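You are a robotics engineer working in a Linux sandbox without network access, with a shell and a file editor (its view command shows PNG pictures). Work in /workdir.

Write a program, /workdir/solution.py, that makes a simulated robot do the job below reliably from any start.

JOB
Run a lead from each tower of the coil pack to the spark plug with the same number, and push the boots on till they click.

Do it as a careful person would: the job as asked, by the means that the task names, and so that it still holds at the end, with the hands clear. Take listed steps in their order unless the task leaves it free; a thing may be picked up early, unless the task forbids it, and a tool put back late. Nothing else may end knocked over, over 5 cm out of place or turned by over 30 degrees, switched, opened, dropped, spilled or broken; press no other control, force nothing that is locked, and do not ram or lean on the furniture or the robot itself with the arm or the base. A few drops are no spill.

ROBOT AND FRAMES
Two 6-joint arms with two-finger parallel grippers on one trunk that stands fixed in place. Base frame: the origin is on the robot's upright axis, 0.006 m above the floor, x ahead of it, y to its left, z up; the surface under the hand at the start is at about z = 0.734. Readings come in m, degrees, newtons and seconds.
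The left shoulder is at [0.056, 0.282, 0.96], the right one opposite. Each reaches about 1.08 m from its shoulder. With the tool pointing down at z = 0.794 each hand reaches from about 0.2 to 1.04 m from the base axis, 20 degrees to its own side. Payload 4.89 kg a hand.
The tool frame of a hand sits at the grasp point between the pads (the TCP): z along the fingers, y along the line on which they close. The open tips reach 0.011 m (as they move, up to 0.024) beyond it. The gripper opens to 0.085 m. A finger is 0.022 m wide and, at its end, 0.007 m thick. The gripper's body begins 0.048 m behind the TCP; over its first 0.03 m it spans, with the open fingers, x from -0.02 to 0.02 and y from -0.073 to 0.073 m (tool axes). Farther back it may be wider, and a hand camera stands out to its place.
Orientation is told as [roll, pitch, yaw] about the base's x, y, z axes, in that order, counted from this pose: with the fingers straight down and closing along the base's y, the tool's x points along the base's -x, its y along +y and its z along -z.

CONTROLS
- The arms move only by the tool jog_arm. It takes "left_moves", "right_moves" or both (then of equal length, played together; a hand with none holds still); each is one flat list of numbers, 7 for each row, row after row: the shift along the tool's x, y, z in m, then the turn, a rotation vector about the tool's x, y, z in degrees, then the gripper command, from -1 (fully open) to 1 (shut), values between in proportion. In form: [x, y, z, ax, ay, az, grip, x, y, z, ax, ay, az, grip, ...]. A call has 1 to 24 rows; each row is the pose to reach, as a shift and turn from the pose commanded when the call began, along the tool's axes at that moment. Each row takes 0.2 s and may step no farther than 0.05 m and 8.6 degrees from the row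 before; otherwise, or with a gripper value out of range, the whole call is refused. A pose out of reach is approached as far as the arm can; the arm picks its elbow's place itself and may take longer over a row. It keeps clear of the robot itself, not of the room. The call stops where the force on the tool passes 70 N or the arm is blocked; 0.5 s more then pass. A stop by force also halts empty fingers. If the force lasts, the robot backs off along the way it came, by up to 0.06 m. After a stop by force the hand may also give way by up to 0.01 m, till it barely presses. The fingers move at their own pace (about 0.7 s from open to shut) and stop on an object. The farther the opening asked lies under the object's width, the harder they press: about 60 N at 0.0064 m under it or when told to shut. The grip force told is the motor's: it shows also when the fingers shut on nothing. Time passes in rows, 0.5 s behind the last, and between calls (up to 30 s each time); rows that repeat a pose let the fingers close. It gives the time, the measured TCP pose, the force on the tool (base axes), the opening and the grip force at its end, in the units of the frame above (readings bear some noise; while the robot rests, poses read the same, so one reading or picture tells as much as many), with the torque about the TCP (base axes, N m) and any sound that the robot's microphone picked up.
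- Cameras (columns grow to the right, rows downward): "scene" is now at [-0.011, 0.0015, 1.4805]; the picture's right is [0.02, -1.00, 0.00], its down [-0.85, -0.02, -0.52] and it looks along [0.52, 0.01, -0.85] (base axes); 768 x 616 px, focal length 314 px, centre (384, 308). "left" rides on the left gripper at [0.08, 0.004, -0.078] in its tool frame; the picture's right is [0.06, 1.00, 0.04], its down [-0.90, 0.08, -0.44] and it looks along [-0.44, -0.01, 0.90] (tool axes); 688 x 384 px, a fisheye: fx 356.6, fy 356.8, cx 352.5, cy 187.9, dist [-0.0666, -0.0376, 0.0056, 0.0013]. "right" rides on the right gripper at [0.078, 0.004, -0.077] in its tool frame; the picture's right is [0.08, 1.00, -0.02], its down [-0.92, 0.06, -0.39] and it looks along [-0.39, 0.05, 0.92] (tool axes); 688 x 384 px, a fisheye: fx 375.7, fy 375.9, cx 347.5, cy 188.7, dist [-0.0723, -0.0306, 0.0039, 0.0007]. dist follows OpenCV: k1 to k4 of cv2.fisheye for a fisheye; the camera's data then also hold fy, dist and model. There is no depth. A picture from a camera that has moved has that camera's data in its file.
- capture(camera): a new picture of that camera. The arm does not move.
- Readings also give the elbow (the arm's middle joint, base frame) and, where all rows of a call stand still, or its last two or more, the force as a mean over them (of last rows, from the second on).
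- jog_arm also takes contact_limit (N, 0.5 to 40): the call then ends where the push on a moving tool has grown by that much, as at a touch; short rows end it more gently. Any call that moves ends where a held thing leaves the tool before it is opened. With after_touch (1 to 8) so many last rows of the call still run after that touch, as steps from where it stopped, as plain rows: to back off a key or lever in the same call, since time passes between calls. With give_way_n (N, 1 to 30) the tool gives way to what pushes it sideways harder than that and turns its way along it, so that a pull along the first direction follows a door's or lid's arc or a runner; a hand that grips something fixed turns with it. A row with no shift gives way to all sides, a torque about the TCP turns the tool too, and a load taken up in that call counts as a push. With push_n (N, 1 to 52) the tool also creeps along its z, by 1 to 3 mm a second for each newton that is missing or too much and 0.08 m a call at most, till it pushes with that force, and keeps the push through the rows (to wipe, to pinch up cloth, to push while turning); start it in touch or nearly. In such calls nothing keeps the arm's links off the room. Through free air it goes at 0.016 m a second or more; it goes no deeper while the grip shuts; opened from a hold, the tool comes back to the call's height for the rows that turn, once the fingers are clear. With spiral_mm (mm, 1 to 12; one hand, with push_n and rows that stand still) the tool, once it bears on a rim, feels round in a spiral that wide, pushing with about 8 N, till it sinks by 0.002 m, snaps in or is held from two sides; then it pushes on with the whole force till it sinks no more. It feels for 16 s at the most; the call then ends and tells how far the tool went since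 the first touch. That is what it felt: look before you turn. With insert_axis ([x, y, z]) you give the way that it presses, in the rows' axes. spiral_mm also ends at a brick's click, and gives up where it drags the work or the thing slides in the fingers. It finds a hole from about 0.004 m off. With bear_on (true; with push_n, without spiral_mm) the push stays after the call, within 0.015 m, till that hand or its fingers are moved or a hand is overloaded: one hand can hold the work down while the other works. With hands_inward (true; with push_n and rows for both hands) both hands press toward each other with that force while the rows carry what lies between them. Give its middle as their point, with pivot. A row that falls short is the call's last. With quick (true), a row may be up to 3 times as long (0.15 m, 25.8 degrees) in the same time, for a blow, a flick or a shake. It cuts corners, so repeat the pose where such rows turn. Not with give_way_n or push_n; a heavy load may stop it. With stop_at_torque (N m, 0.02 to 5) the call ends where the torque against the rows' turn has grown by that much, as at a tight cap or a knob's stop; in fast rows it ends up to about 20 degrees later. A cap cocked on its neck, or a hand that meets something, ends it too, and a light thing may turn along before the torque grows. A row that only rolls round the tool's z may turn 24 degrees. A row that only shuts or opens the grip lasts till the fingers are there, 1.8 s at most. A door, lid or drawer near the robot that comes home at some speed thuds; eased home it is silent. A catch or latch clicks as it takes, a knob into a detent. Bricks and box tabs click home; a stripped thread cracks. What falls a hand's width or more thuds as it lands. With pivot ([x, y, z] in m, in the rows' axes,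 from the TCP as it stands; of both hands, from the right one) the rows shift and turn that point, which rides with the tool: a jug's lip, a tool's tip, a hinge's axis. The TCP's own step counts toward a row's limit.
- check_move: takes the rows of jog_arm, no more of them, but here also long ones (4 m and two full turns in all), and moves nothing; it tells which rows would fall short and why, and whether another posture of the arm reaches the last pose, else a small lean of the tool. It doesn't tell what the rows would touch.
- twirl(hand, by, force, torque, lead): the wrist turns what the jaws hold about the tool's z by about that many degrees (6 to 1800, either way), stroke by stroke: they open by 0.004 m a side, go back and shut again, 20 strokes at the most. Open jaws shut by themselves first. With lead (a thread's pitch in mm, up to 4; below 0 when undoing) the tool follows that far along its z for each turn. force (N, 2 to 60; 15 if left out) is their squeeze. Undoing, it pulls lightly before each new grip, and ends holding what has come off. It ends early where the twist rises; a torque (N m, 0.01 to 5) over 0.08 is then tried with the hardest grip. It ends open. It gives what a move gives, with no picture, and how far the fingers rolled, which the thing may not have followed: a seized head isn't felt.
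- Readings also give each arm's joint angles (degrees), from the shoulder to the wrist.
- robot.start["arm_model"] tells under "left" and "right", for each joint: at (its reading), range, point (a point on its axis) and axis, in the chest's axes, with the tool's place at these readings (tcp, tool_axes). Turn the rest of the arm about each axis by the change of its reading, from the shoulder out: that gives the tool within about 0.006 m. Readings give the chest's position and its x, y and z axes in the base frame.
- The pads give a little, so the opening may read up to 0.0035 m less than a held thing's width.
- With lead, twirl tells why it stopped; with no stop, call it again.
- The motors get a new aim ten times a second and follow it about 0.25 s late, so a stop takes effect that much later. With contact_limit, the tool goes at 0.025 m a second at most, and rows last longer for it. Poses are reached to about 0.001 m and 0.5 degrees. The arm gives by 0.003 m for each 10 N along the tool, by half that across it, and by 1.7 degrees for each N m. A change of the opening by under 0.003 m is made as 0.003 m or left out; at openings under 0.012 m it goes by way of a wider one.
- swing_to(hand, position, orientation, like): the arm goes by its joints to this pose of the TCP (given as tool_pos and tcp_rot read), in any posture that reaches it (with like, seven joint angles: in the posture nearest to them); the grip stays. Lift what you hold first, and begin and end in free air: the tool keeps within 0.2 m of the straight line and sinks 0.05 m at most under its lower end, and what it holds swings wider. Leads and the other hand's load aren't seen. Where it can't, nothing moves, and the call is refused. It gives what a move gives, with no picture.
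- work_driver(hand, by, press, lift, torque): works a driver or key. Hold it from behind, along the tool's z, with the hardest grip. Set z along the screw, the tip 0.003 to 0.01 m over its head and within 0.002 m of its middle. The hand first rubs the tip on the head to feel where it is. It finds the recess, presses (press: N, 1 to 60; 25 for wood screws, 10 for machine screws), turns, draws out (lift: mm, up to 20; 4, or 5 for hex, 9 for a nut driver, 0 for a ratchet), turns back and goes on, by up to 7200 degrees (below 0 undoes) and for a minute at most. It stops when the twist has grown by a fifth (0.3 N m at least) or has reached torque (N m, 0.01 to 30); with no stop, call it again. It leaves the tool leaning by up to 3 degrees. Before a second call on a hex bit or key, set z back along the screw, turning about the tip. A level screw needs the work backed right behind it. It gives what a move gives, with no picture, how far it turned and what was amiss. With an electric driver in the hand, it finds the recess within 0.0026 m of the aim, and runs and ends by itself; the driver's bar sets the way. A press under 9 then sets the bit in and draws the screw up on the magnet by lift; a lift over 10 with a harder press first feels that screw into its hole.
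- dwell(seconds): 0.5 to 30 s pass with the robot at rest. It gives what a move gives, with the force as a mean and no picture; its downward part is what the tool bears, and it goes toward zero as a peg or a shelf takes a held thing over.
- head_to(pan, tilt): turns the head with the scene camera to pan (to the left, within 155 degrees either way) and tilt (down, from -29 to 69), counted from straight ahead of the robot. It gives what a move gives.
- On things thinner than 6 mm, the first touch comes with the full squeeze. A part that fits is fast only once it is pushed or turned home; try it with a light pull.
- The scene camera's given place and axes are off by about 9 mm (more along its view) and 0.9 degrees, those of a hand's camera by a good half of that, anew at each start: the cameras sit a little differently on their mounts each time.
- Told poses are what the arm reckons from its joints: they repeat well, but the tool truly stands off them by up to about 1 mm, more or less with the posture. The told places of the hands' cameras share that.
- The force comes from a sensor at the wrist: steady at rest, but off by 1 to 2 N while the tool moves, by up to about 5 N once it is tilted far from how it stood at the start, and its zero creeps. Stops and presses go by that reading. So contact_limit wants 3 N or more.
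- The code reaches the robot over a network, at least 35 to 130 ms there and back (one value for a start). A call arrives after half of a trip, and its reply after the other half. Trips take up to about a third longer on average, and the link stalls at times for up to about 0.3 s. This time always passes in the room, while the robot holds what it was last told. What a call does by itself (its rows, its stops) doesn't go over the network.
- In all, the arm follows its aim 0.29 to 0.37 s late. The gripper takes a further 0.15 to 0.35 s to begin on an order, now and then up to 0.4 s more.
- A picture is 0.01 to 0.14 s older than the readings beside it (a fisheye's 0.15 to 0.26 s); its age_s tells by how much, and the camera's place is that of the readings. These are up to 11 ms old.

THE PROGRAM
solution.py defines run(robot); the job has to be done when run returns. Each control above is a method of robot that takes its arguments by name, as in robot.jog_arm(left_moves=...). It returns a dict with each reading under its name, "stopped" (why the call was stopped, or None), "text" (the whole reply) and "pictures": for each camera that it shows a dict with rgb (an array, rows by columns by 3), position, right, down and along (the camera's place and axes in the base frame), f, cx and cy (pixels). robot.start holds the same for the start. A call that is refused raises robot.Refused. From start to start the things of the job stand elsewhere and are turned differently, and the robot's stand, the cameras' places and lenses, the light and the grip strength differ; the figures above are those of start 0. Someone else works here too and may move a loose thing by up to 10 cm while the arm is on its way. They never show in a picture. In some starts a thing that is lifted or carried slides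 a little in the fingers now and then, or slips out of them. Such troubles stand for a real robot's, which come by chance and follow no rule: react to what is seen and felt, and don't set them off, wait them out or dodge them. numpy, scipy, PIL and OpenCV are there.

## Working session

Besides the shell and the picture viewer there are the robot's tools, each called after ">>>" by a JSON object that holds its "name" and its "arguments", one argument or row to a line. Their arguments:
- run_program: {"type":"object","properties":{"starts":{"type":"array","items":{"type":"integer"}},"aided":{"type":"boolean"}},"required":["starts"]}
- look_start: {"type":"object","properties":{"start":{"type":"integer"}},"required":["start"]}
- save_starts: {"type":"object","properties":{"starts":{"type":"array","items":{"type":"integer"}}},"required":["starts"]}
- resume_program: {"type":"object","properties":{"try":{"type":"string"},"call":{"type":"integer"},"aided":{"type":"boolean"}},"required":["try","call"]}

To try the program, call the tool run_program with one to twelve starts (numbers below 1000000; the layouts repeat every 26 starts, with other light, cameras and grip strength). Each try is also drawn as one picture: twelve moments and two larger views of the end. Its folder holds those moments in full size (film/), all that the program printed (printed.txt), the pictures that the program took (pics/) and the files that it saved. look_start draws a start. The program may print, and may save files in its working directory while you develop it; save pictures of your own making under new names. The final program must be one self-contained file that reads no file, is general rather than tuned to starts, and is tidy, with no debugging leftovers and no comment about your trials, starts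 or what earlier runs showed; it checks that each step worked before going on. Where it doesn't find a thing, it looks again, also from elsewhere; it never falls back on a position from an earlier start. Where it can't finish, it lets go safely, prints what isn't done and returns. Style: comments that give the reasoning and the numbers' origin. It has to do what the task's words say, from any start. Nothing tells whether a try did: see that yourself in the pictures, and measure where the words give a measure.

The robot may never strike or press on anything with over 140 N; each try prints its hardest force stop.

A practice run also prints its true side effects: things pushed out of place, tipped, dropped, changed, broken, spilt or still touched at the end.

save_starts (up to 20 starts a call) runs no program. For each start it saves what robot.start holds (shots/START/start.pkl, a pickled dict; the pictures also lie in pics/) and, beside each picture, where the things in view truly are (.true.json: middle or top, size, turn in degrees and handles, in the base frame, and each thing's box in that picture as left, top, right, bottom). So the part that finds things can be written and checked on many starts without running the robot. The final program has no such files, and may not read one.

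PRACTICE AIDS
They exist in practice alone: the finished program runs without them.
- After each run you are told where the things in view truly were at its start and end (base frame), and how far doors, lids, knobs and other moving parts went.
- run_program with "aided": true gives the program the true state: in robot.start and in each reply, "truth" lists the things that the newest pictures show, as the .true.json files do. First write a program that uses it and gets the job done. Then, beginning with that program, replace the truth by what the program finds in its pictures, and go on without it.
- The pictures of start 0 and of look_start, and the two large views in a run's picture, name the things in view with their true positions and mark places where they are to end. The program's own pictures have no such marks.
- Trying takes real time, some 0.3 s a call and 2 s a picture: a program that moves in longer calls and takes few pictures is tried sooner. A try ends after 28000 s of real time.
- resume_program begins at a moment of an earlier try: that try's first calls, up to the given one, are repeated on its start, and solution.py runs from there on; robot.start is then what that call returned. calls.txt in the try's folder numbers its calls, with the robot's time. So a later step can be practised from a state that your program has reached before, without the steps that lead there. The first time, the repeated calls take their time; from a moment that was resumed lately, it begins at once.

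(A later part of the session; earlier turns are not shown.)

>>> {"name": "run_program", "arguments": {
  "starts": [175,201,227,300,301,302,303,304]
}}

```text
start 175: the program ran to its end; ended at 853 s after 601 calls; force stops 0; side effects: none; picture: runs/044_start175/film.png
truly, at the start (base frame, m): plug lead middle [0.429, 0.04, 0.753]; lead boot middle [0.396, 0.301, 0.757], turned -156.0 degrees; lead boot middle [0.399, -0.223, 0.757], turned -13.0 degrees; plug lead middle [0.502, -0.045, 0.755]; lead boot middle [0.543, 0.217, 0.758], turned -127.0 degrees; lead boot middle [0.453, -0.284, 0.757], turned -65.0 degrees; plug lead middle [0.485, 0.077, 0.756]; lead boot middle [0.459, 0.343, 0.757], turned 4.0 degrees; lead boot middle [0.513, -0.188, 0.757], turned -174.0 degrees; plug lead middle [0.474, 0.037, 0.76]; lead boot middle [0.374, 0.188, 0.758], turned 33.0 degrees; lead boot middle [0.544, -0.129, 0.76], turned -139.0 degrees
truly, at the end (base frame, m): plug lead middle [0.506, 0.017, 0.796]; lead boot middle [0.587, 0.217, 0.808], turned 75.0 degrees; lead boot middle [0.623, -0.161, 0.807], turned 137.0 degrees; plug lead middle [0.515, -0.131, 0.785]; lead boot middle [0.602, 0.058, 0.808], turned 95.0 degrees; lead boot middle [0.635, -0.28, 0.808], turned 102.0 degrees; plug lead middle [0.514, -0.064, 0.793]; lead boot middle [0.595, 0.137, 0.808], turned -18.0 degrees; lead boot middle [0.631, -0.24, 0.808], turned 158.0 degrees; plug lead middle [0.529, -0.122, 0.795]; lead boot middle [0.61, -0.022, 0.808], turned -84.0 degrees; lead boot middle [0.627, -0.201, 0.808], turned -85.0 degrees
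plugs from left to right: [1, 2, 3, 4]
towers from left to right: [1, 4, 2, 3]
plug 3: click heard; holds at a pull of 3 N
tower 3: click heard; holds at a pull of 6 N
plug 4: click heard; holds at a pull of 4 N
tower 4: click heard; holds at a pull of 5 N
plug 2: click heard; holds at a pull of 6 N
tower 2: click heard; holds at a pull of 5 N
plug 1: click heard; holds at a pull of 5 N
tower 1: click heard; holds at a pull of 3 N
done: all four leads are clicked on at both ends

start 201: the program ran to its end; ended at 784 s after 565 calls; force stops 0; side effects: none; picture: runs/044_start201/film.png
truly, at the start (base frame, m): plug lead middle [0.426, 0.042, 0.753]; lead boot middle [0.396, 0.303, 0.757], turned -157.0 degrees; lead boot middle [0.409, -0.223, 0.757], turned -5.0 degrees; plug lead middle [0.495, -0.041, 0.755]; lead boot middle [0.513, 0.224, 0.758], turned -29.0 degrees; lead boot middle [0.436, -0.276, 0.757], turned 110.0 degrees; plug lead middle [0.483, 0.076, 0.757]; lead boot middle [0.461, 0.342, 0.757], turned -177.0 degrees; lead boot middle [0.513, -0.189, 0.758], turned -10.0 degrees; plug lead middle [0.472, 0.035, 0.76]; lead boot middle [0.364, 0.181, 0.758], turned 35.0 degrees; lead boot middle [0.556, -0.125, 0.76], turned -132.0 degrees
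truly, at the end (base frame, m): plug lead middle [0.506, 0.019, 0.8]; lead boot middle [0.587, 0.217, 0.807], turned 84.0 degrees; lead boot middle [0.623, -0.161, 0.808], turned -30.0 degrees; plug lead middle [0.518, -0.066, 0.795]; lead boot middle [0.595, 0.137, 0.808], turned 96.0 degrees; lead boot middle [0.631, -0.24, 0.808], turned -79.0 degrees; plug lead middle [0.509, -0.114, 0.788]; lead boot middle [0.602, 0.058, 0.808], turned 98.0 degrees; lead boot middle [0.635, -0.28, 0.808], turned 93.0 degrees; plug lead middle [0.526, -0.119, 0.799]; lead boot middle [0.61, -0.022, 0.808], turned 96.0 degrees; lead boot middle [0.627, -0.201, 0.808], turned 95.0 degrees
plugs from left to right: [1, 2, 3, 4]
towers from left to right: [1, 4, 2, 3]
plug 3: click heard; holds at a pull of 4 N
tower 3: click heard; holds at a pull of 4 N
plug 2: click heard; holds at a pull of 3 N
tower 2: click heard; holds at a pull of 6 N
plug 4: click heard; holds at a pull of 5 N
tower 4: click heard; holds at a pull of 5 N
plug 1: click heard; holds at a pull of 4 N
tower 1: click heard; holds at a pull of 3 N
done: all four leads are clicked on at both ends

start 227: the program ran to its end; ended at 1127 s after 837 calls; force stops 0; side effects: none; picture: runs/044_start227/film.png
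truly, at the start (base frame, m): plug lead middle [0.435, 0.044, 0.753]; lead boot middle [0.396, 0.302, 0.757], turned -154.0 degrees; lead boot middle [0.394, -0.216, 0.757], turned -19.0 degrees; plug lead middle [0.501, -0.041, 0.755]; lead boot middle [0.531, 0.222, 0.758], turned -45.0 degrees; lead boot middle [0.451, -0.28, 0.757], turned 118.0 degrees; plug lead middle [0.483, 0.077, 0.757]; lead boot middle [0.462, 0.343, 0.757], turned -176.0 degrees; lead boot middle [0.512, -0.188, 0.759], turned -27.0 degrees; plug lead middle [0.471, 0.038, 0.76]; lead boot middle [0.369, 0.187, 0.758], turned 32.0 degrees; lead boot middle [0.545, -0.126, 0.761], turned -128.0 degrees; lead chart middle [0.917, -0.267, 0.874], turned -81.0 degrees
truly, at the end (base frame, m): plug lead middle [0.506, 0.018, 0.797]; lead boot middle [0.587, 0.217, 0.808], turned -123.0 degrees; lead boot middle [0.623, -0.161, 0.808], turned 164.0 degrees; plug lead middle [0.517, -0.132, 0.78]; lead boot middle [0.602, 0.058, 0.808], turned 93.0 degrees; lead boot middle [0.635, -0.28, 0.808], turned -94.0 degrees; plug lead middle [0.514, -0.063, 0.794]; lead boot middle [0.595, 0.137, 0.808], turned -84.0 degrees; lead boot middle [0.631, -0.24, 0.808], turned -87.0 degrees; plug lead middle [0.53, -0.123, 0.794]; lead boot middle [0.61, -0.022, 0.808], turned -81.0 degrees; lead boot middle [0.627, -0.201, 0.808], turned -85.0 degrees
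plugs from left to right: [1, 2, 3, 4]
towers from left to right: [1, 4, 2, 3]
plug 3: click heard; holds at a pull of 3 N
tower 3: click heard; holds at a pull of 5 N
these two boots are not on one lead
putting the lead down to take it anew
plug 4: click heard; holds at a pull of 5 N
tower 4: click heard; holds at a pull of 4 N
plug 2: click heard; holds at a pull of 3 N
tower 2: click heard; holds at a pull of 6 N
plug 1: click heard; holds at a pull of 6 N
tower 1: click heard; holds at a pull of 6 N
done: all four leads are clicked on at both ends

start 300: the program ran to its end; ended at 545 s after 453 calls; force stops 0; side effects: none; picture: runs/044_start300/film.png
truly, at the start (base frame, m): plug lead middle [0.599, 0.097, 0.745]; lead boot middle [0.633, 0.361, 0.75], turned 172.0 degrees; lead boot middle [0.565, -0.168, 0.75], turned -5.0 degrees; plug lead middle [0.626, -0.03, 0.745]; lead boot middle [0.65, 0.235, 0.75], turned 174.0 degrees; lead boot middle [0.595, -0.295, 0.75], turned 174.0 degrees; plug lead middle [0.71, -0.007, 0.745]; lead boot middle [0.729, 0.254, 0.75], turned -175.0 degrees; lead boot middle [0.625, -0.256, 0.75], turned -25.0 degrees; plug lead middle [0.801, -0.038, 0.745]; lead boot middle [0.838, 0.145, 0.75], turned -10.0 degrees; lead boot middle [0.775, -0.223, 0.75], turned 4.0 degrees
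truly, at the end (base frame, m): plug lead middle [0.717, 0.006, 0.79]; lead boot middle [0.828, 0.19, 0.8], turned 42.0 degrees; lead boot middle [0.804, -0.189, 0.8], turned -94.0 degrees; plug lead middle [0.713, -0.074, 0.786]; lead boot middle [0.823, 0.11, 0.8], turned -95.0 degrees; lead boot middle [0.799, -0.269, 0.8], turned -110.0 degrees; plug lead middle [0.697, -0.134, 0.778]; lead boot middle [0.818, 0.03, 0.8], turned 49.0 degrees; lead boot middle [0.797, -0.309, 0.8], turned 100.0 degrees; plug lead middle [0.715, -0.136, 0.79]; lead boot middle [0.813, -0.05, 0.8], turned 86.0 degrees; lead boot middle [0.802, -0.229, 0.8], turned 87.0 degrees
plugs from left to right: [1, 2, 3, 4]
towers from left to right: [1, 4, 2, 3]
plug 4: click heard; holds at a pull of 3 N
tower 4: click heard; holds at a pull of 3 N
plug 3: click heard; holds at a pull of 3 N
tower 3: click heard; holds at a pull of 5 N
plug 2: click heard; holds at a pull of 4 N
tower 2: click heard; holds at a pull of 5 N
a boot has slid in the fingers
putting the lead down to take it anew
plug 1: click heard; holds at a pull of 4 N
tower 1: click heard; holds at a pull of 5 N
done: all four leads are clicked on at both ends

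start 301: the program ran to its end; ended at 472 s after 415 calls; force stops 0; side effects: none; picture: runs/044_start301/film.png
truly, at the start (base frame, m): plug lead middle [0.521, -0.067, 0.745]; lead boot middle [0.489, 0.198, 0.749], turned -173.0 degrees; lead boot middle [0.552, -0.332, 0.749], turned 6.0 degrees; plug lead middle [0.601, -0.182, 0.745]; lead boot middle [0.579, 0.082, 0.749], turned -170.0 degrees; lead boot middle [0.59, -0.448, 0.749], turned -5.0 degrees; plug lead middle [0.63, -0.023, 0.745]; lead boot middle [0.611, 0.243, 0.749], turned -176.0 degrees; lead boot middle [0.647, -0.289, 0.749], turned 4.0 degrees; plug lead middle [0.691, -0.133, 0.745]; lead boot middle [0.69, 0.051, 0.749], turned 1.0 degrees; lead boot middle [0.697, -0.317, 0.749], turned 179.0 degrees
truly, at the end (base frame, m): plug lead middle [0.655, -0.09, 0.792]; lead boot middle [0.723, 0.113, 0.8], turned 165.0 degrees; lead boot middle [0.782, -0.262, 0.8], turned 11.0 degrees; plug lead middle [0.643, -0.012, 0.787]; lead boot middle [0.711, 0.192, 0.8], turned 76.0 degrees; lead boot middle [0.77, -0.183, 0.799], turned 106.0 degrees; plug lead middle [0.654, -0.152, 0.779]; lead boot middle [0.736, 0.034, 0.8], turned 148.0 degrees; lead boot middle [0.789, -0.302, 0.8], turned 130.0 degrees; plug lead middle [0.672, -0.15, 0.786]; lead boot middle [0.748, -0.045, 0.799], turned -53.0 degrees; lead boot middle [0.776, -0.223, 0.8], turned -119.0 degrees
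plugs from left to right: [1, 2, 3, 4]
towers from left to right: [1, 4, 2, 3]
plug 4: click heard; holds at a pull of 4 N
tower 4: click heard; holds at a pull of 4 N
plug 3: click heard; holds at a pull of 6 N
tower 3: click heard; holds at a pull of 7 N
plug 1: click heard; holds at a pull of 6 N
tower 1: click heard; holds at a pull of 3 N
plug 2: click heard; holds at a pull of 4 N
tower 2: click heard; holds at a pull of 5 N
done: all four leads are clicked on at both ends

start 302: the program ran to its end; ended at 682 s after 499 calls; force stops 0; side effects: none; picture: runs/044_start302/film.png
truly, at the start (base frame, m): plug lead middle [0.413, 0.067, 0.751]; lead boot middle [0.466, 0.329, 0.753], turned 165.0 degrees; lead boot middle [0.381, -0.197, 0.753], turned -5.0 degrees; plug lead middle [0.419, -0.085, 0.748]; lead boot middle [0.416, 0.179, 0.753], turned 170.0 degrees; lead boot middle [0.422, -0.344, 0.753], turned 161.0 degrees; plug lead middle [0.538, 0.06, 0.748]; lead boot middle [0.512, 0.319, 0.753], turned -163.0 degrees; lead boot middle [0.476, -0.193, 0.753], turned -24.0 degrees; plug lead middle [0.623, 0.088, 0.749]; lead boot middle [0.563, 0.262, 0.753], turned -151.0 degrees; lead boot middle [0.614, -0.089, 0.753], turned -34.0 degrees
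truly, at the end (base frame, m): plug lead middle [0.51, 0.021, 0.793]; lead boot middle [0.587, 0.221, 0.803], turned -82.0 degrees; lead boot middle [0.633, -0.155, 0.803], turned -84.0 degrees; plug lead middle [0.521, -0.058, 0.794]; lead boot middle [0.596, 0.142, 0.804], turned 109.0 degrees; lead boot middle [0.642, -0.235, 0.803], turned -68.0 degrees; plug lead middle [0.517, -0.121, 0.783]; lead boot middle [0.606, 0.063, 0.803], turned 26.0 degrees; lead boot middle [0.647, -0.275, 0.803], turned 93.0 degrees; plug lead middle [0.537, -0.123, 0.789]; lead boot middle [0.616, -0.017, 0.803], turned 89.0 degrees; lead boot middle [0.638, -0.195, 0.803], turned 127.0 degrees
plugs from left to right: [1, 2, 3, 4]
towers from left to right: [1, 4, 2, 3]
plug 4: click heard; holds at a pull of 4 N
tower 4: click heard; holds at a pull of 3 N
plug 3: click heard; holds at a pull of 3 N
tower 3: click heard; holds at a pull of 3 N
plug 1: click heard; holds at a pull of 4 N
tower 1: click heard; holds at a pull of 9 N
plug 2: click heard; holds at a pull of 3 N
tower 2: click heard; holds at a pull of 5 N
done: all four leads are clicked on at both ends

start 303: the program ran to its end; ended at 957 s after 734 calls; force stops 0; side effects: none; picture: runs/044_start303/film.png
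truly, at the start (base frame, m): plug lead middle [0.641, 0.0, 0.737]; lead boot middle [0.605, 0.253, 0.741], turned -157.0 degrees; lead boot middle [0.58, -0.252, 0.741], turned -23.0 degrees; plug lead middle [0.69, -0.175, 0.737]; lead boot middle [0.731, 0.087, 0.741], turned 171.0 degrees; lead boot middle [0.649, -0.437, 0.741], turned -8.0 degrees; plug lead middle [0.744, -0.068, 0.737]; lead boot middle [0.741, 0.196, 0.741], turned 13.0 degrees; lead boot middle [0.719, -0.331, 0.741], turned -8.0 degrees; plug lead middle [0.752, -0.112, 0.741]; lead boot middle [0.787, 0.069, 0.741], turned 167.0 degrees; lead boot middle [0.754, -0.295, 0.742], turned 1.0 degrees
truly, at the end (base frame, m): plug lead middle [0.661, -0.001, 0.777]; lead boot middle [0.753, 0.192, 0.792], turned 87.0 degrees; lead boot middle [0.762, -0.187, 0.792], turned -127.0 degrees; plug lead middle [0.653, -0.141, 0.768]; lead boot middle [0.757, 0.032, 0.792], turned 89.0 degrees; lead boot middle [0.765, -0.307, 0.792], turned 128.0 degrees; plug lead middle [0.661, -0.081, 0.782]; lead boot middle [0.755, 0.112, 0.792], turned -98.0 degrees; lead boot middle [0.764, -0.267, 0.792], turned -82.0 degrees; plug lead middle [0.669, -0.141, 0.787]; lead boot middle [0.759, -0.047, 0.793], turned 94.0 degrees; lead boot middle [0.763, -0.227, 0.792], turned 98.0 degrees
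plugs from left to right: [1, 2, 3, 4]
towers from left to right: [1, 4, 2, 3]
plug 3: click heard; holds at a pull of 3 N
tower 3: click heard; holds at a pull of 3 N
plug 1: click heard; holds at a pull of 3 N
tower 1: click heard; holds at a pull of 6 N
plug 2: click heard; holds at a pull of 3 N
tower 2: click heard; holds at a pull of 6 N
plug 4: click heard; holds at a pull of 6 N
tower 4: click heard; holds at a pull of 6 N
done: all four leads are clicked on at both ends

start 304: the program ran to its end; ended at 1026 s after 721 calls; force stops 0; side effects: none; picture: runs/044_start304/film.png
truly, at the start (base frame, m): plug lead middle [0.386, -0.039, 0.74]; lead boot middle [0.446, 0.218, 0.744], turned 155.0 degrees; lead boot middle [0.376, -0.304, 0.744], turned -176.0 degrees; plug lead middle [0.449, -0.146, 0.74]; lead boot middle [0.469, 0.12, 0.744], turned 177.0 degrees; lead boot middle [0.397, -0.406, 0.744], turned -19.0 degrees; plug lead middle [0.545, -0.276, 0.74]; lead boot middle [0.495, -0.027, 0.744], turned -154.0 degrees; lead boot middle [0.465, -0.515, 0.744], turned -39.0 degrees; plug lead middle [0.613, -0.107, 0.741]; lead boot middle [0.619, 0.08, 0.745], turned 160.0 degrees; lead boot middle [0.634, -0.293, 0.745], turned 17.0 degrees
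truly, at the end (base frame, m): plug lead middle [0.468, -0.272, 0.774]; lead boot middle [0.598, -0.115, 0.795], turned 58.0 degrees; lead boot middle [0.557, -0.452, 0.795], turned -104.0 degrees; plug lead middle [0.486, -0.213, 0.787]; lead boot middle [0.607, -0.036, 0.795], turned 82.0 degrees; lead boot middle [0.562, -0.413, 0.795], turned 88.0 degrees; plug lead middle [0.496, -0.134, 0.783]; lead boot middle [0.617, 0.043, 0.795], turned 52.0 degrees; lead boot middle [0.571, -0.333, 0.795], turned -110.0 degrees; plug lead middle [0.483, -0.276, 0.782]; lead boot middle [0.588, -0.195, 0.795], turned 81.0 degrees; lead boot middle [0.567, -0.373, 0.795], turned 85.0 degrees
plugs from left to right: [1, 2, 3, 4]
towers from left to right: [1, 4, 2, 3]
plug 3: click heard; holds at a pull of 4 N
tower 3: click heard; holds at a pull of 6 N
plug 4: click heard; holds at a pull of 3 N
tower 4: click heard; holds at a pull of 6 N
plug 1: click heard; holds at a pull of 3 N
tower 1: click heard; holds at a pull of 4 N
a boot has slid in the fingers
putting the lead down to take it anew
plug 2: click heard; holds at a pull of 4 N
tower 2: click heard; holds at a pull of 3 N
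done: all four leads are clicked on at both ends
```

```bash
cd /workdir && grep -n "log(" solution.py
```

```text
386:    return np.log(cv2.GaussianBlur(rgb.astype(np.float32), (0, 0), blur) + 12)
```

>>> {"name": "run_program", "arguments": {
  "starts": [306,309,312,315,318,320,322,324]
}}

```text
start 306: the program ran to its end; ended at 614 s after 493 calls; force stops 0; side effects: none; picture: runs/045_start306/film.png
truly, at the start (base frame, m): plug lead middle [0.426, 0.001, 0.752]; lead boot middle [0.356, 0.256, 0.757], turned -158.0 degrees; lead boot middle [0.456, -0.262, 0.757], turned 2.0 degrees; plug lead middle [0.468, 0.036, 0.752]; lead boot middle [0.4, 0.293, 0.757], turned -165.0 degrees; lead boot middle [0.538, -0.22, 0.757], turned 14.0 degrees; plug lead middle [0.595, -0.007, 0.752]; lead boot middle [0.508, 0.244, 0.757], turned -161.0 degrees; lead boot middle [0.681, -0.259, 0.757], turned 17.0 degrees; plug lead middle [0.492, 0.02, 0.752]; lead boot middle [0.444, 0.199, 0.757], turned 11.0 degrees; lead boot middle [0.571, -0.146, 0.757], turned 35.0 degrees; lead chart middle [0.984, -0.309, 0.89], turned -75.0 degrees
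truly, at the end (base frame, m): plug lead middle [0.567, -0.082, 0.798]; lead boot middle [0.626, 0.123, 0.807], turned 87.0 degrees; lead boot middle [0.702, -0.249, 0.807], turned 111.0 degrees; plug lead middle [0.552, -0.005, 0.795]; lead boot middle [0.611, 0.201, 0.807], turned 79.0 degrees; lead boot middle [0.686, -0.17, 0.807], turned 95.0 degrees; plug lead middle [0.569, -0.145, 0.786]; lead boot middle [0.642, 0.045, 0.807], turned 112.0 degrees; lead boot middle [0.71, -0.288, 0.807], turned 130.0 degrees; plug lead middle [0.586, -0.14, 0.794]; lead boot middle [0.658, -0.034, 0.807], turned 97.0 degrees; lead boot middle [0.694, -0.21, 0.807], turned 115.0 degrees
plugs from left to right: [1, 2, 3, 4]
towers from left to right: [1, 4, 2, 3]
plug 4: click heard; holds at a pull of 4 N
tower 4: click heard; holds at a pull of 6 N
plug 3: click heard; holds at a pull of 6 N
tower 3: click heard; holds at a pull of 3 N
plug 1: click heard; holds at a pull of 3 N
tower 1: click heard; holds at a pull of 5 N
plug 2: click heard; holds at a pull of 5 N
tower 2: click heard; holds at a pull of 7 N
done: all four leads are clicked on at both ends

start 309: the program ran to its end; ended at 634 s after 499 calls; force stops 0; side effects: none; picture: runs/045_start309/film.png
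truly, at the start (base frame, m): plug lead middle [0.333, -0.065, 0.741]; lead boot middle [0.344, 0.199, 0.745], turned 169.0 degrees; lead boot middle [0.305, -0.327, 0.745], turned -17.0 degrees; plug lead middle [0.493, -0.127, 0.741]; lead boot middle [0.42, 0.124, 0.745], turned -164.0 degrees; lead boot middle [0.494, -0.386, 0.745], turned -12.0 degrees; plug lead middle [0.368, 0.027, 0.746]; lead boot middle [0.468, 0.237, 0.745], turned 178.0 degrees; lead boot middle [0.36, -0.225, 0.746], turned 5.0 degrees; plug lead middle [0.457, -0.138, 0.741]; lead boot middle [0.504, 0.035, 0.746], turned 176.0 degrees; lead boot middle [0.414, -0.315, 0.745], turned -13.0 degrees; lead chart middle [0.78, -0.402, 0.863], turned -102.0 degrees
truly, at the end (base frame, m): plug lead middle [0.468, -0.011, 0.787]; lead boot middle [0.602, 0.157, 0.796], turned 102.0 degrees; lead boot middle [0.528, -0.216, 0.796], turned 72.0 degrees; plug lead middle [0.431, -0.147, 0.774]; lead boot middle [0.57, 0.0, 0.796], turned 78.0 degrees; lead boot middle [0.504, -0.333, 0.796], turned 84.0 degrees; plug lead middle [0.471, -0.078, 0.789]; lead boot middle [0.586, 0.078, 0.796], turned 80.0 degrees; lead boot middle [0.512, -0.294, 0.796], turned 76.0 degrees; plug lead middle [0.449, -0.15, 0.78]; lead boot middle [0.555, -0.079, 0.796], turned 67.0 degrees; lead boot middle [0.52, -0.255, 0.796], turned -161.0 degrees
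plugs from left to right: [1, 2, 3, 4]
towers from left to right: [1, 4, 2, 3]
plug 4: click heard; holds at a pull of 4 N
tower 4: click heard; holds at a pull of 5 N
plug 3: click heard; holds at a pull of 3 N
tower 3: click heard; holds at a pull of 3 N
plug 2: click heard; holds at a pull of 4 N
tower 2: click heard; holds at a pull of 3 N
plug 1: click heard; holds at a pull of 3 N
tower 1: click heard; holds at a pull of 4 N
done: all four leads are clicked on at both ends

start 312: the program ran to its end; ended at 746 s after 518 calls; force stops 0; side effects: none; picture: runs/045_start312/film.png
truly, at the start (base frame, m): plug lead middle [0.219, -0.093, 0.736]; lead boot middle [0.22, 0.168, 0.744], turned 13.0 degrees; lead boot middle [0.278, -0.35, 0.743], turned -162.0 degrees; plug lead middle [0.392, -0.041, 0.739]; lead boot middle [0.352, 0.222, 0.743], turned 14.0 degrees; lead boot middle [0.407, -0.306, 0.743], turned -2.0 degrees; plug lead middle [0.328, 0.088, 0.739]; lead boot middle [0.279, 0.345, 0.743], turned -160.0 degrees; lead boot middle [0.308, -0.174, 0.743], turned -13.0 degrees; plug lead middle [0.452, 0.083, 0.739]; lead boot middle [0.429, 0.263, 0.743], turned -15.0 degrees; lead boot middle [0.509, -0.09, 0.743], turned 14.0 degrees; lead chart middle [0.755, -0.308, 0.86], turned -85.0 degrees
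truly, at the end (base frame, m): plug lead middle [0.382, -0.06, 0.785]; lead boot middle [0.485, 0.128, 0.794], turned 133.0 degrees; lead boot middle [0.479, -0.251, 0.794], turned -75.0 degrees; plug lead middle [0.371, -0.119, 0.772]; lead boot middle [0.484, 0.049, 0.794], turned -78.0 degrees; lead boot middle [0.478, -0.291, 0.794], turned 169.0 degrees; plug lead middle [0.384, 0.02, 0.784]; lead boot middle [0.487, 0.209, 0.793], turned -5.0 degrees; lead boot middle [0.48, -0.171, 0.794], turned -135.0 degrees; plug lead middle [0.391, -0.125, 0.781]; lead boot middle [0.482, -0.031, 0.794], turned 89.0 degrees; lead boot middle [0.479, -0.211, 0.794], turned 87.0 degrees
plugs from left to right: [1, 2, 3, 4]
towers from left to right: [1, 4, 2, 3]
plug 4: click heard; holds at a pull of 6 N
tower 4: click heard; holds at a pull of 3 N
plug 3: click heard; holds at a pull of 3 N
tower 3: click heard; holds at a pull of 6 N
plug 2: click heard; holds at a pull of 4 N
tower 2: click heard; holds at a pull of 6 N
plug 1: click heard; holds at a pull of 5 N
tower 1: click heard; holds at a pull of 5 N
done: all four leads are clicked on at both ends

start 315: the program ran to its end; ended at 994 s after 726 calls; force stops 0; side effects: none; picture: runs/045_start315/film.png
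truly, at the start (base frame, m): plug lead middle [0.47, -0.097, 0.744]; lead boot middle [0.402, 0.157, 0.748], turned -160.0 degrees; lead boot middle [0.477, -0.359, 0.748], turned -7.0 degrees; plug lead middle [0.493, -0.022, 0.744]; lead boot middle [0.423, 0.235, 0.748], turned -166.0 degrees; lead boot middle [0.562, -0.279, 0.748], turned 161.0 degrees; plug lead middle [0.537, -0.101, 0.747]; lead boot middle [0.492, 0.154, 0.748], turned 178.0 degrees; lead boot middle [0.673, -0.319, 0.748], turned 45.0 degrees; plug lead middle [0.707, -0.145, 0.744]; lead boot middle [0.591, 0.0, 0.748], turned 80.0 degrees; lead boot middle [0.79, -0.307, 0.748], turned -174.0 degrees
truly, at the end (base frame, m): plug lead middle [0.582, -0.143, 0.777]; lead boot middle [0.648, 0.048, 0.799], turned 98.0 degrees; lead boot middle [0.728, -0.282, 0.799], turned 105.0 degrees; plug lead middle [0.577, -0.082, 0.789]; lead boot middle [0.629, 0.126, 0.799], turned -72.0 degrees; lead boot middle [0.718, -0.243, 0.798], turned -84.0 degrees; plug lead middle [0.56, -0.004, 0.786]; lead boot middle [0.61, 0.204, 0.799], turned -94.0 degrees; lead boot middle [0.699, -0.165, 0.799], turned -84.0 degrees; plug lead middle [0.601, -0.142, 0.784]; lead boot middle [0.667, -0.029, 0.799], turned -62.0 degrees; lead boot middle [0.709, -0.204, 0.799], turned -82.0 degrees
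plugs from left to right: [1, 2, 3, 4]
towers from left to right: [1, 4, 2, 3]
plug 3: click heard; holds at a pull of 4 N
tower 3: click heard; holds at a pull of 7 N
plug 4: click heard; holds at a pull of 5 N
tower 4: click heard; holds at a pull of 3 N
a boot has slid in the fingers
putting the lead down to take it anew
plug 1: click heard; holds at a pull of 3 N
tower 1: click heard; holds at a pull of 4 N
plug 2: click heard; holds at a pull of 6 N
tower 2: click heard; holds at a pull of 4 N
done: all four leads are clicked on at both ends

start 318: the program ran to its end; ended at 857 s after 622 calls; force stops 0; side effects: none; picture: runs/045_start318/film.png
truly, at the start (base frame, m): plug lead middle [0.485, 0.148, 0.751]; lead boot middle [0.41, 0.402, 0.752], turned -145.0 degrees; lead boot middle [0.57, -0.103, 0.751], turned 18.0 degrees; plug lead middle [0.519, -0.008, 0.75]; lead boot middle [0.546, 0.256, 0.751], turned 170.0 degrees; lead boot middle [0.504, -0.272, 0.751], turned -3.0 degrees; plug lead middle [0.494, 0.031, 0.75]; lead boot middle [0.406, 0.277, 0.752], turned -163.0 degrees; lead boot middle [0.538, -0.214, 0.751], turned -29.0 degrees; plug lead middle [0.477, -0.168, 0.75]; lead boot middle [0.472, -0.353, 0.752], turned 3.0 degrees; lead boot middle [0.468, 0.017, 0.752], turned 179.0 degrees; lead chart middle [0.806, -0.293, 0.879], turned -99.0 degrees
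truly, at the end (base frame, m): plug lead middle [0.451, -0.022, 0.791]; lead boot middle [0.546, 0.169, 0.802], turned -93.0 degrees; lead boot middle [0.553, -0.21, 0.802], turned -85.0 degrees; plug lead middle [0.45, 0.056, 0.797]; lead boot middle [0.544, 0.249, 0.803], turned 107.0 degrees; lead boot middle [0.552, -0.13, 0.803], turned 91.0 degrees; plug lead middle [0.447, -0.086, 0.778]; lead boot middle [0.548, 0.09, 0.803], turned 91.0 degrees; lead boot middle [0.554, -0.25, 0.803], turned 90.0 degrees; plug lead middle [0.459, -0.082, 0.797]; lead boot middle [0.553, -0.17, 0.802], turned -98.0 degrees; lead boot middle [0.549, 0.01, 0.803], turned -86.0 degrees
plugs from left to right: [1, 2, 3, 4]
towers from left to right: [1, 4, 2, 3]
plug 3: click heard; holds at a pull of 6 N
tower 3: click heard; holds at a pull of 5 N
plug 2: click heard; holds at a pull of 6 N
tower 2: click heard; holds at a pull of 3 N
plug 4: click heard; holds at a pull of 5 N
tower 4: click heard; holds at a pull of 5 N
plug 1: click heard; holds at a pull of 3 N
tower 1: click heard; holds at a pull of 6 N
done: all four leads are clicked on at both ends

start 320: the program ran to its end; ended at 1286 s after 816 calls; force stops 0; side effects: none; picture: runs/045_start320/film.png
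truly, at the start (base frame, m): plug lead middle [0.484, -0.042, 0.753]; lead boot middle [0.52, 0.211, 0.752], turned -26.0 degrees; lead boot middle [0.558, -0.287, 0.753], turned -132.0 degrees; plug lead middle [0.48, -0.116, 0.748]; lead boot middle [0.373, 0.125, 0.752], turned -149.0 degrees; lead boot middle [0.537, -0.373, 0.752], turned 6.0 degrees; plug lead middle [0.511, -0.137, 0.748]; lead boot middle [0.427, 0.113, 0.752], turned -156.0 degrees; lead boot middle [0.558, -0.397, 0.752], turned 10.0 degrees; plug lead middle [0.598, -0.036, 0.748]; lead boot middle [0.574, 0.148, 0.752], turned 157.0 degrees; lead boot middle [0.624, -0.22, 0.752], turned 10.0 degrees; lead chart middle [0.938, -0.206, 0.872], turned -84.0 degrees
truly, at the end (base frame, m): plug lead middle [0.512, -0.07, 0.789]; lead boot middle [0.578, 0.135, 0.803], turned 101.0 degrees; lead boot middle [0.641, -0.239, 0.803], turned 98.0 degrees; plug lead middle [0.498, 0.01, 0.795]; lead boot middle [0.565, 0.214, 0.803], turned -61.0 degrees; lead boot middle [0.628, -0.16, 0.803], turned -90.0 degrees; plug lead middle [0.512, -0.13, 0.78]; lead boot middle [0.592, 0.056, 0.803], turned 103.0 degrees; lead boot middle [0.648, -0.278, 0.803], turned 96.0 degrees; plug lead middle [0.528, -0.124, 0.793]; lead boot middle [0.605, -0.022, 0.803], turned 95.0 degrees; lead boot middle [0.634, -0.2, 0.803], turned 164.0 degrees
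plugs from left to right: [1, 2, 3, 4]
towers from left to right: [1, 4, 2, 3]
plug 3: click heard; holds at a pull of 5 N
tower 3: click heard; holds at a pull of 3 N
plug 4: click heard; holds at a pull of 3 N
tower 4: click heard; holds at a pull of 3 N
plug 2: click heard; holds at a pull of 5 N
tower 2: click heard; holds at a pull of 4 N
plug 1: click heard; holds at a pull of 5 N
tower 1: click heard; holds at a pull of 4 N
done: all four leads are clicked on at both ends

start 322: the program ran to its end; ended at 672 s after 516 calls; force stops 0; side effects: none; picture: runs/045_start322/film.png
truly, at the start (base frame, m): plug lead middle [0.443, 0.113, 0.747]; lead boot middle [0.361, 0.363, 0.752], turned -157.0 degrees; lead boot middle [0.47, -0.15, 0.752], turned 0.0 degrees; plug lead middle [0.607, 0.0, 0.747]; lead boot middle [0.543, 0.255, 0.752], turned -159.0 degrees; lead boot middle [0.609, -0.264, 0.752], turned -6.0 degrees; plug lead middle [0.495, 0.213, 0.747]; lead boot middle [0.441, 0.474, 0.752], turned -165.0 degrees; lead boot middle [0.545, -0.048, 0.752], turned -168.0 degrees; plug lead middle [0.604, 0.057, 0.75]; lead boot middle [0.596, 0.243, 0.752], turned -7.0 degrees; lead boot middle [0.634, -0.127, 0.752], turned -167.0 degrees
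truly, at the end (base frame, m): plug lead middle [0.513, 0.138, 0.793]; lead boot middle [0.574, 0.344, 0.803], turned 119.0 degrees; lead boot middle [0.648, -0.028, 0.802], turned -137.0 degrees; plug lead middle [0.529, 0.059, 0.787]; lead boot middle [0.589, 0.265, 0.802], turned 71.0 degrees; lead boot middle [0.663, -0.106, 0.802], turned 153.0 degrees; plug lead middle [0.53, -0.002, 0.78]; lead boot middle [0.605, 0.187, 0.802], turned 53.0 degrees; lead boot middle [0.671, -0.146, 0.802], turned 121.0 degrees; plug lead middle [0.547, 0.003, 0.792]; lead boot middle [0.62, 0.109, 0.802], turned 99.0 degrees; lead boot middle [0.656, -0.067, 0.802], turned 101.0 degrees
plugs from left to right: [1, 2, 3, 4]
towers from left to right: [1, 4, 2, 3]
plug 3: click heard; holds at a pull of 5 N
tower 3: click heard; holds at a pull of 6 N
plug 2: click heard; holds at a pull of 6 N
tower 2: click heard; holds at a pull of 7 N
plug 4: click heard; holds at a pull of 5 N
tower 4: click heard; holds at a pull of 6 N
plug 1: click heard; holds at a pull of 3 N
tower 1: click heard; holds at a pull of 5 N
done: all four leads are clicked on at both ends

start 324: the program ran to its end; ended at 776 s after 600 calls; force stops 0; side effects: none; picture: runs/045_start324/film.png
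truly, at the start (base frame, m): plug lead middle [0.388, 0.02, 0.743]; lead boot middle [0.461, 0.274, 0.747], turned -19.0 degrees; lead boot middle [0.365, -0.242, 0.747], turned -179.0 degrees; plug lead middle [0.496, -0.173, 0.745]; lead boot middle [0.618, 0.059, 0.747], turned -38.0 degrees; lead boot middle [0.454, -0.427, 0.747], turned -173.0 degrees; plug lead middle [0.516, 0.05, 0.745]; lead boot middle [0.515, 0.315, 0.747], turned -179.0 degrees; lead boot middle [0.537, -0.213, 0.749], turned -45.0 degrees; plug lead middle [0.573, -0.011, 0.747]; lead boot middle [0.593, 0.168, 0.747], turned -14.0 degrees; lead boot middle [0.615, -0.188, 0.747], turned -161.0 degrees; lead chart middle [0.828, -0.369, 0.879], turned -95.0 degrees
truly, at the end (base frame, m): plug lead middle [0.491, -0.091, 0.785]; lead boot middle [0.614, 0.084, 0.798], turned -62.0 degrees; lead boot middle [0.562, -0.292, 0.798], turned 104.0 degrees; plug lead middle [0.472, -0.151, 0.773]; lead boot middle [0.603, 0.005, 0.798], turned -96.0 degrees; lead boot middle [0.557, -0.332, 0.798], turned -100.0 degrees; plug lead middle [0.502, -0.012, 0.781]; lead boot middle [0.624, 0.163, 0.798], turned 0.0 degrees; lead boot middle [0.573, -0.212, 0.798], turned -106.0 degrees; plug lead middle [0.489, -0.146, 0.792]; lead boot middle [0.592, -0.074, 0.798], turned -96.0 degrees; lead boot middle [0.568, -0.252, 0.798], turned -99.0 degrees
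plugs from left to right: [1, 2, 3, 4]
towers from left to right: [1, 4, 2, 3]
a boot has slid in the fingers
putting the lead down to take it anew
plug 3: click heard; holds at a pull of 5 N
tower 3: click heard; holds at a pull of 5 N
plug 1: click heard; holds at a pull of 6 N
tower 1: click heard; holds at a pull of 4 N
plug 4: click heard; holds at a pull of 6 N
tower 4: click heard; holds at a pull of 5 N
plug 2: click heard; holds at a pull of 3 N
tower 2: click heard; holds at a pull of 4 N
done: all four leads are clicked on at both ends
```

View /workdir/runs/044_start227/film.png

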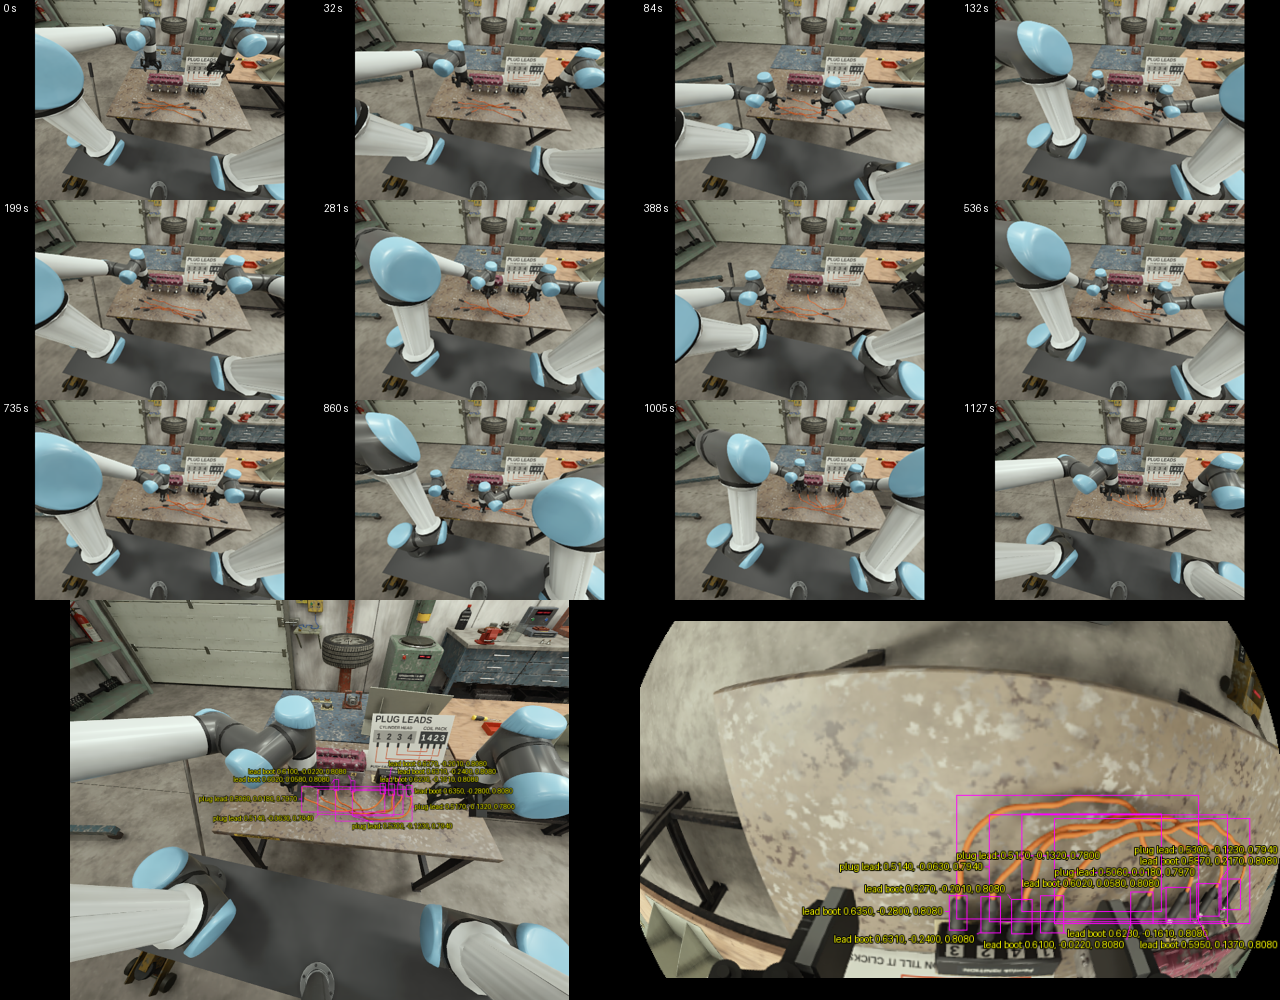

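```bash
cd /workdir && cmp solution.py cache/final_v9.py && cmp solution.py runs/045_start324/solution.py && echo same; grep -n "open(\|pickle\|truth\|imwrite" solution.py; grep -n "^import\|^from" solution.py
```

```text
same
13:import collections
14:import copy
15:import functools
16:import itertools
18:import cv2
19:import numpy as np
20:from scipy import ndimage, sparse
21:from scipy.optimize import least_squares, linear_sum_assignment
22:from scipy.sparse.csgraph import dijkstra
23:from scipy.spatial import cKDTree
24:from scipy.spatial.transform import Rotation
```

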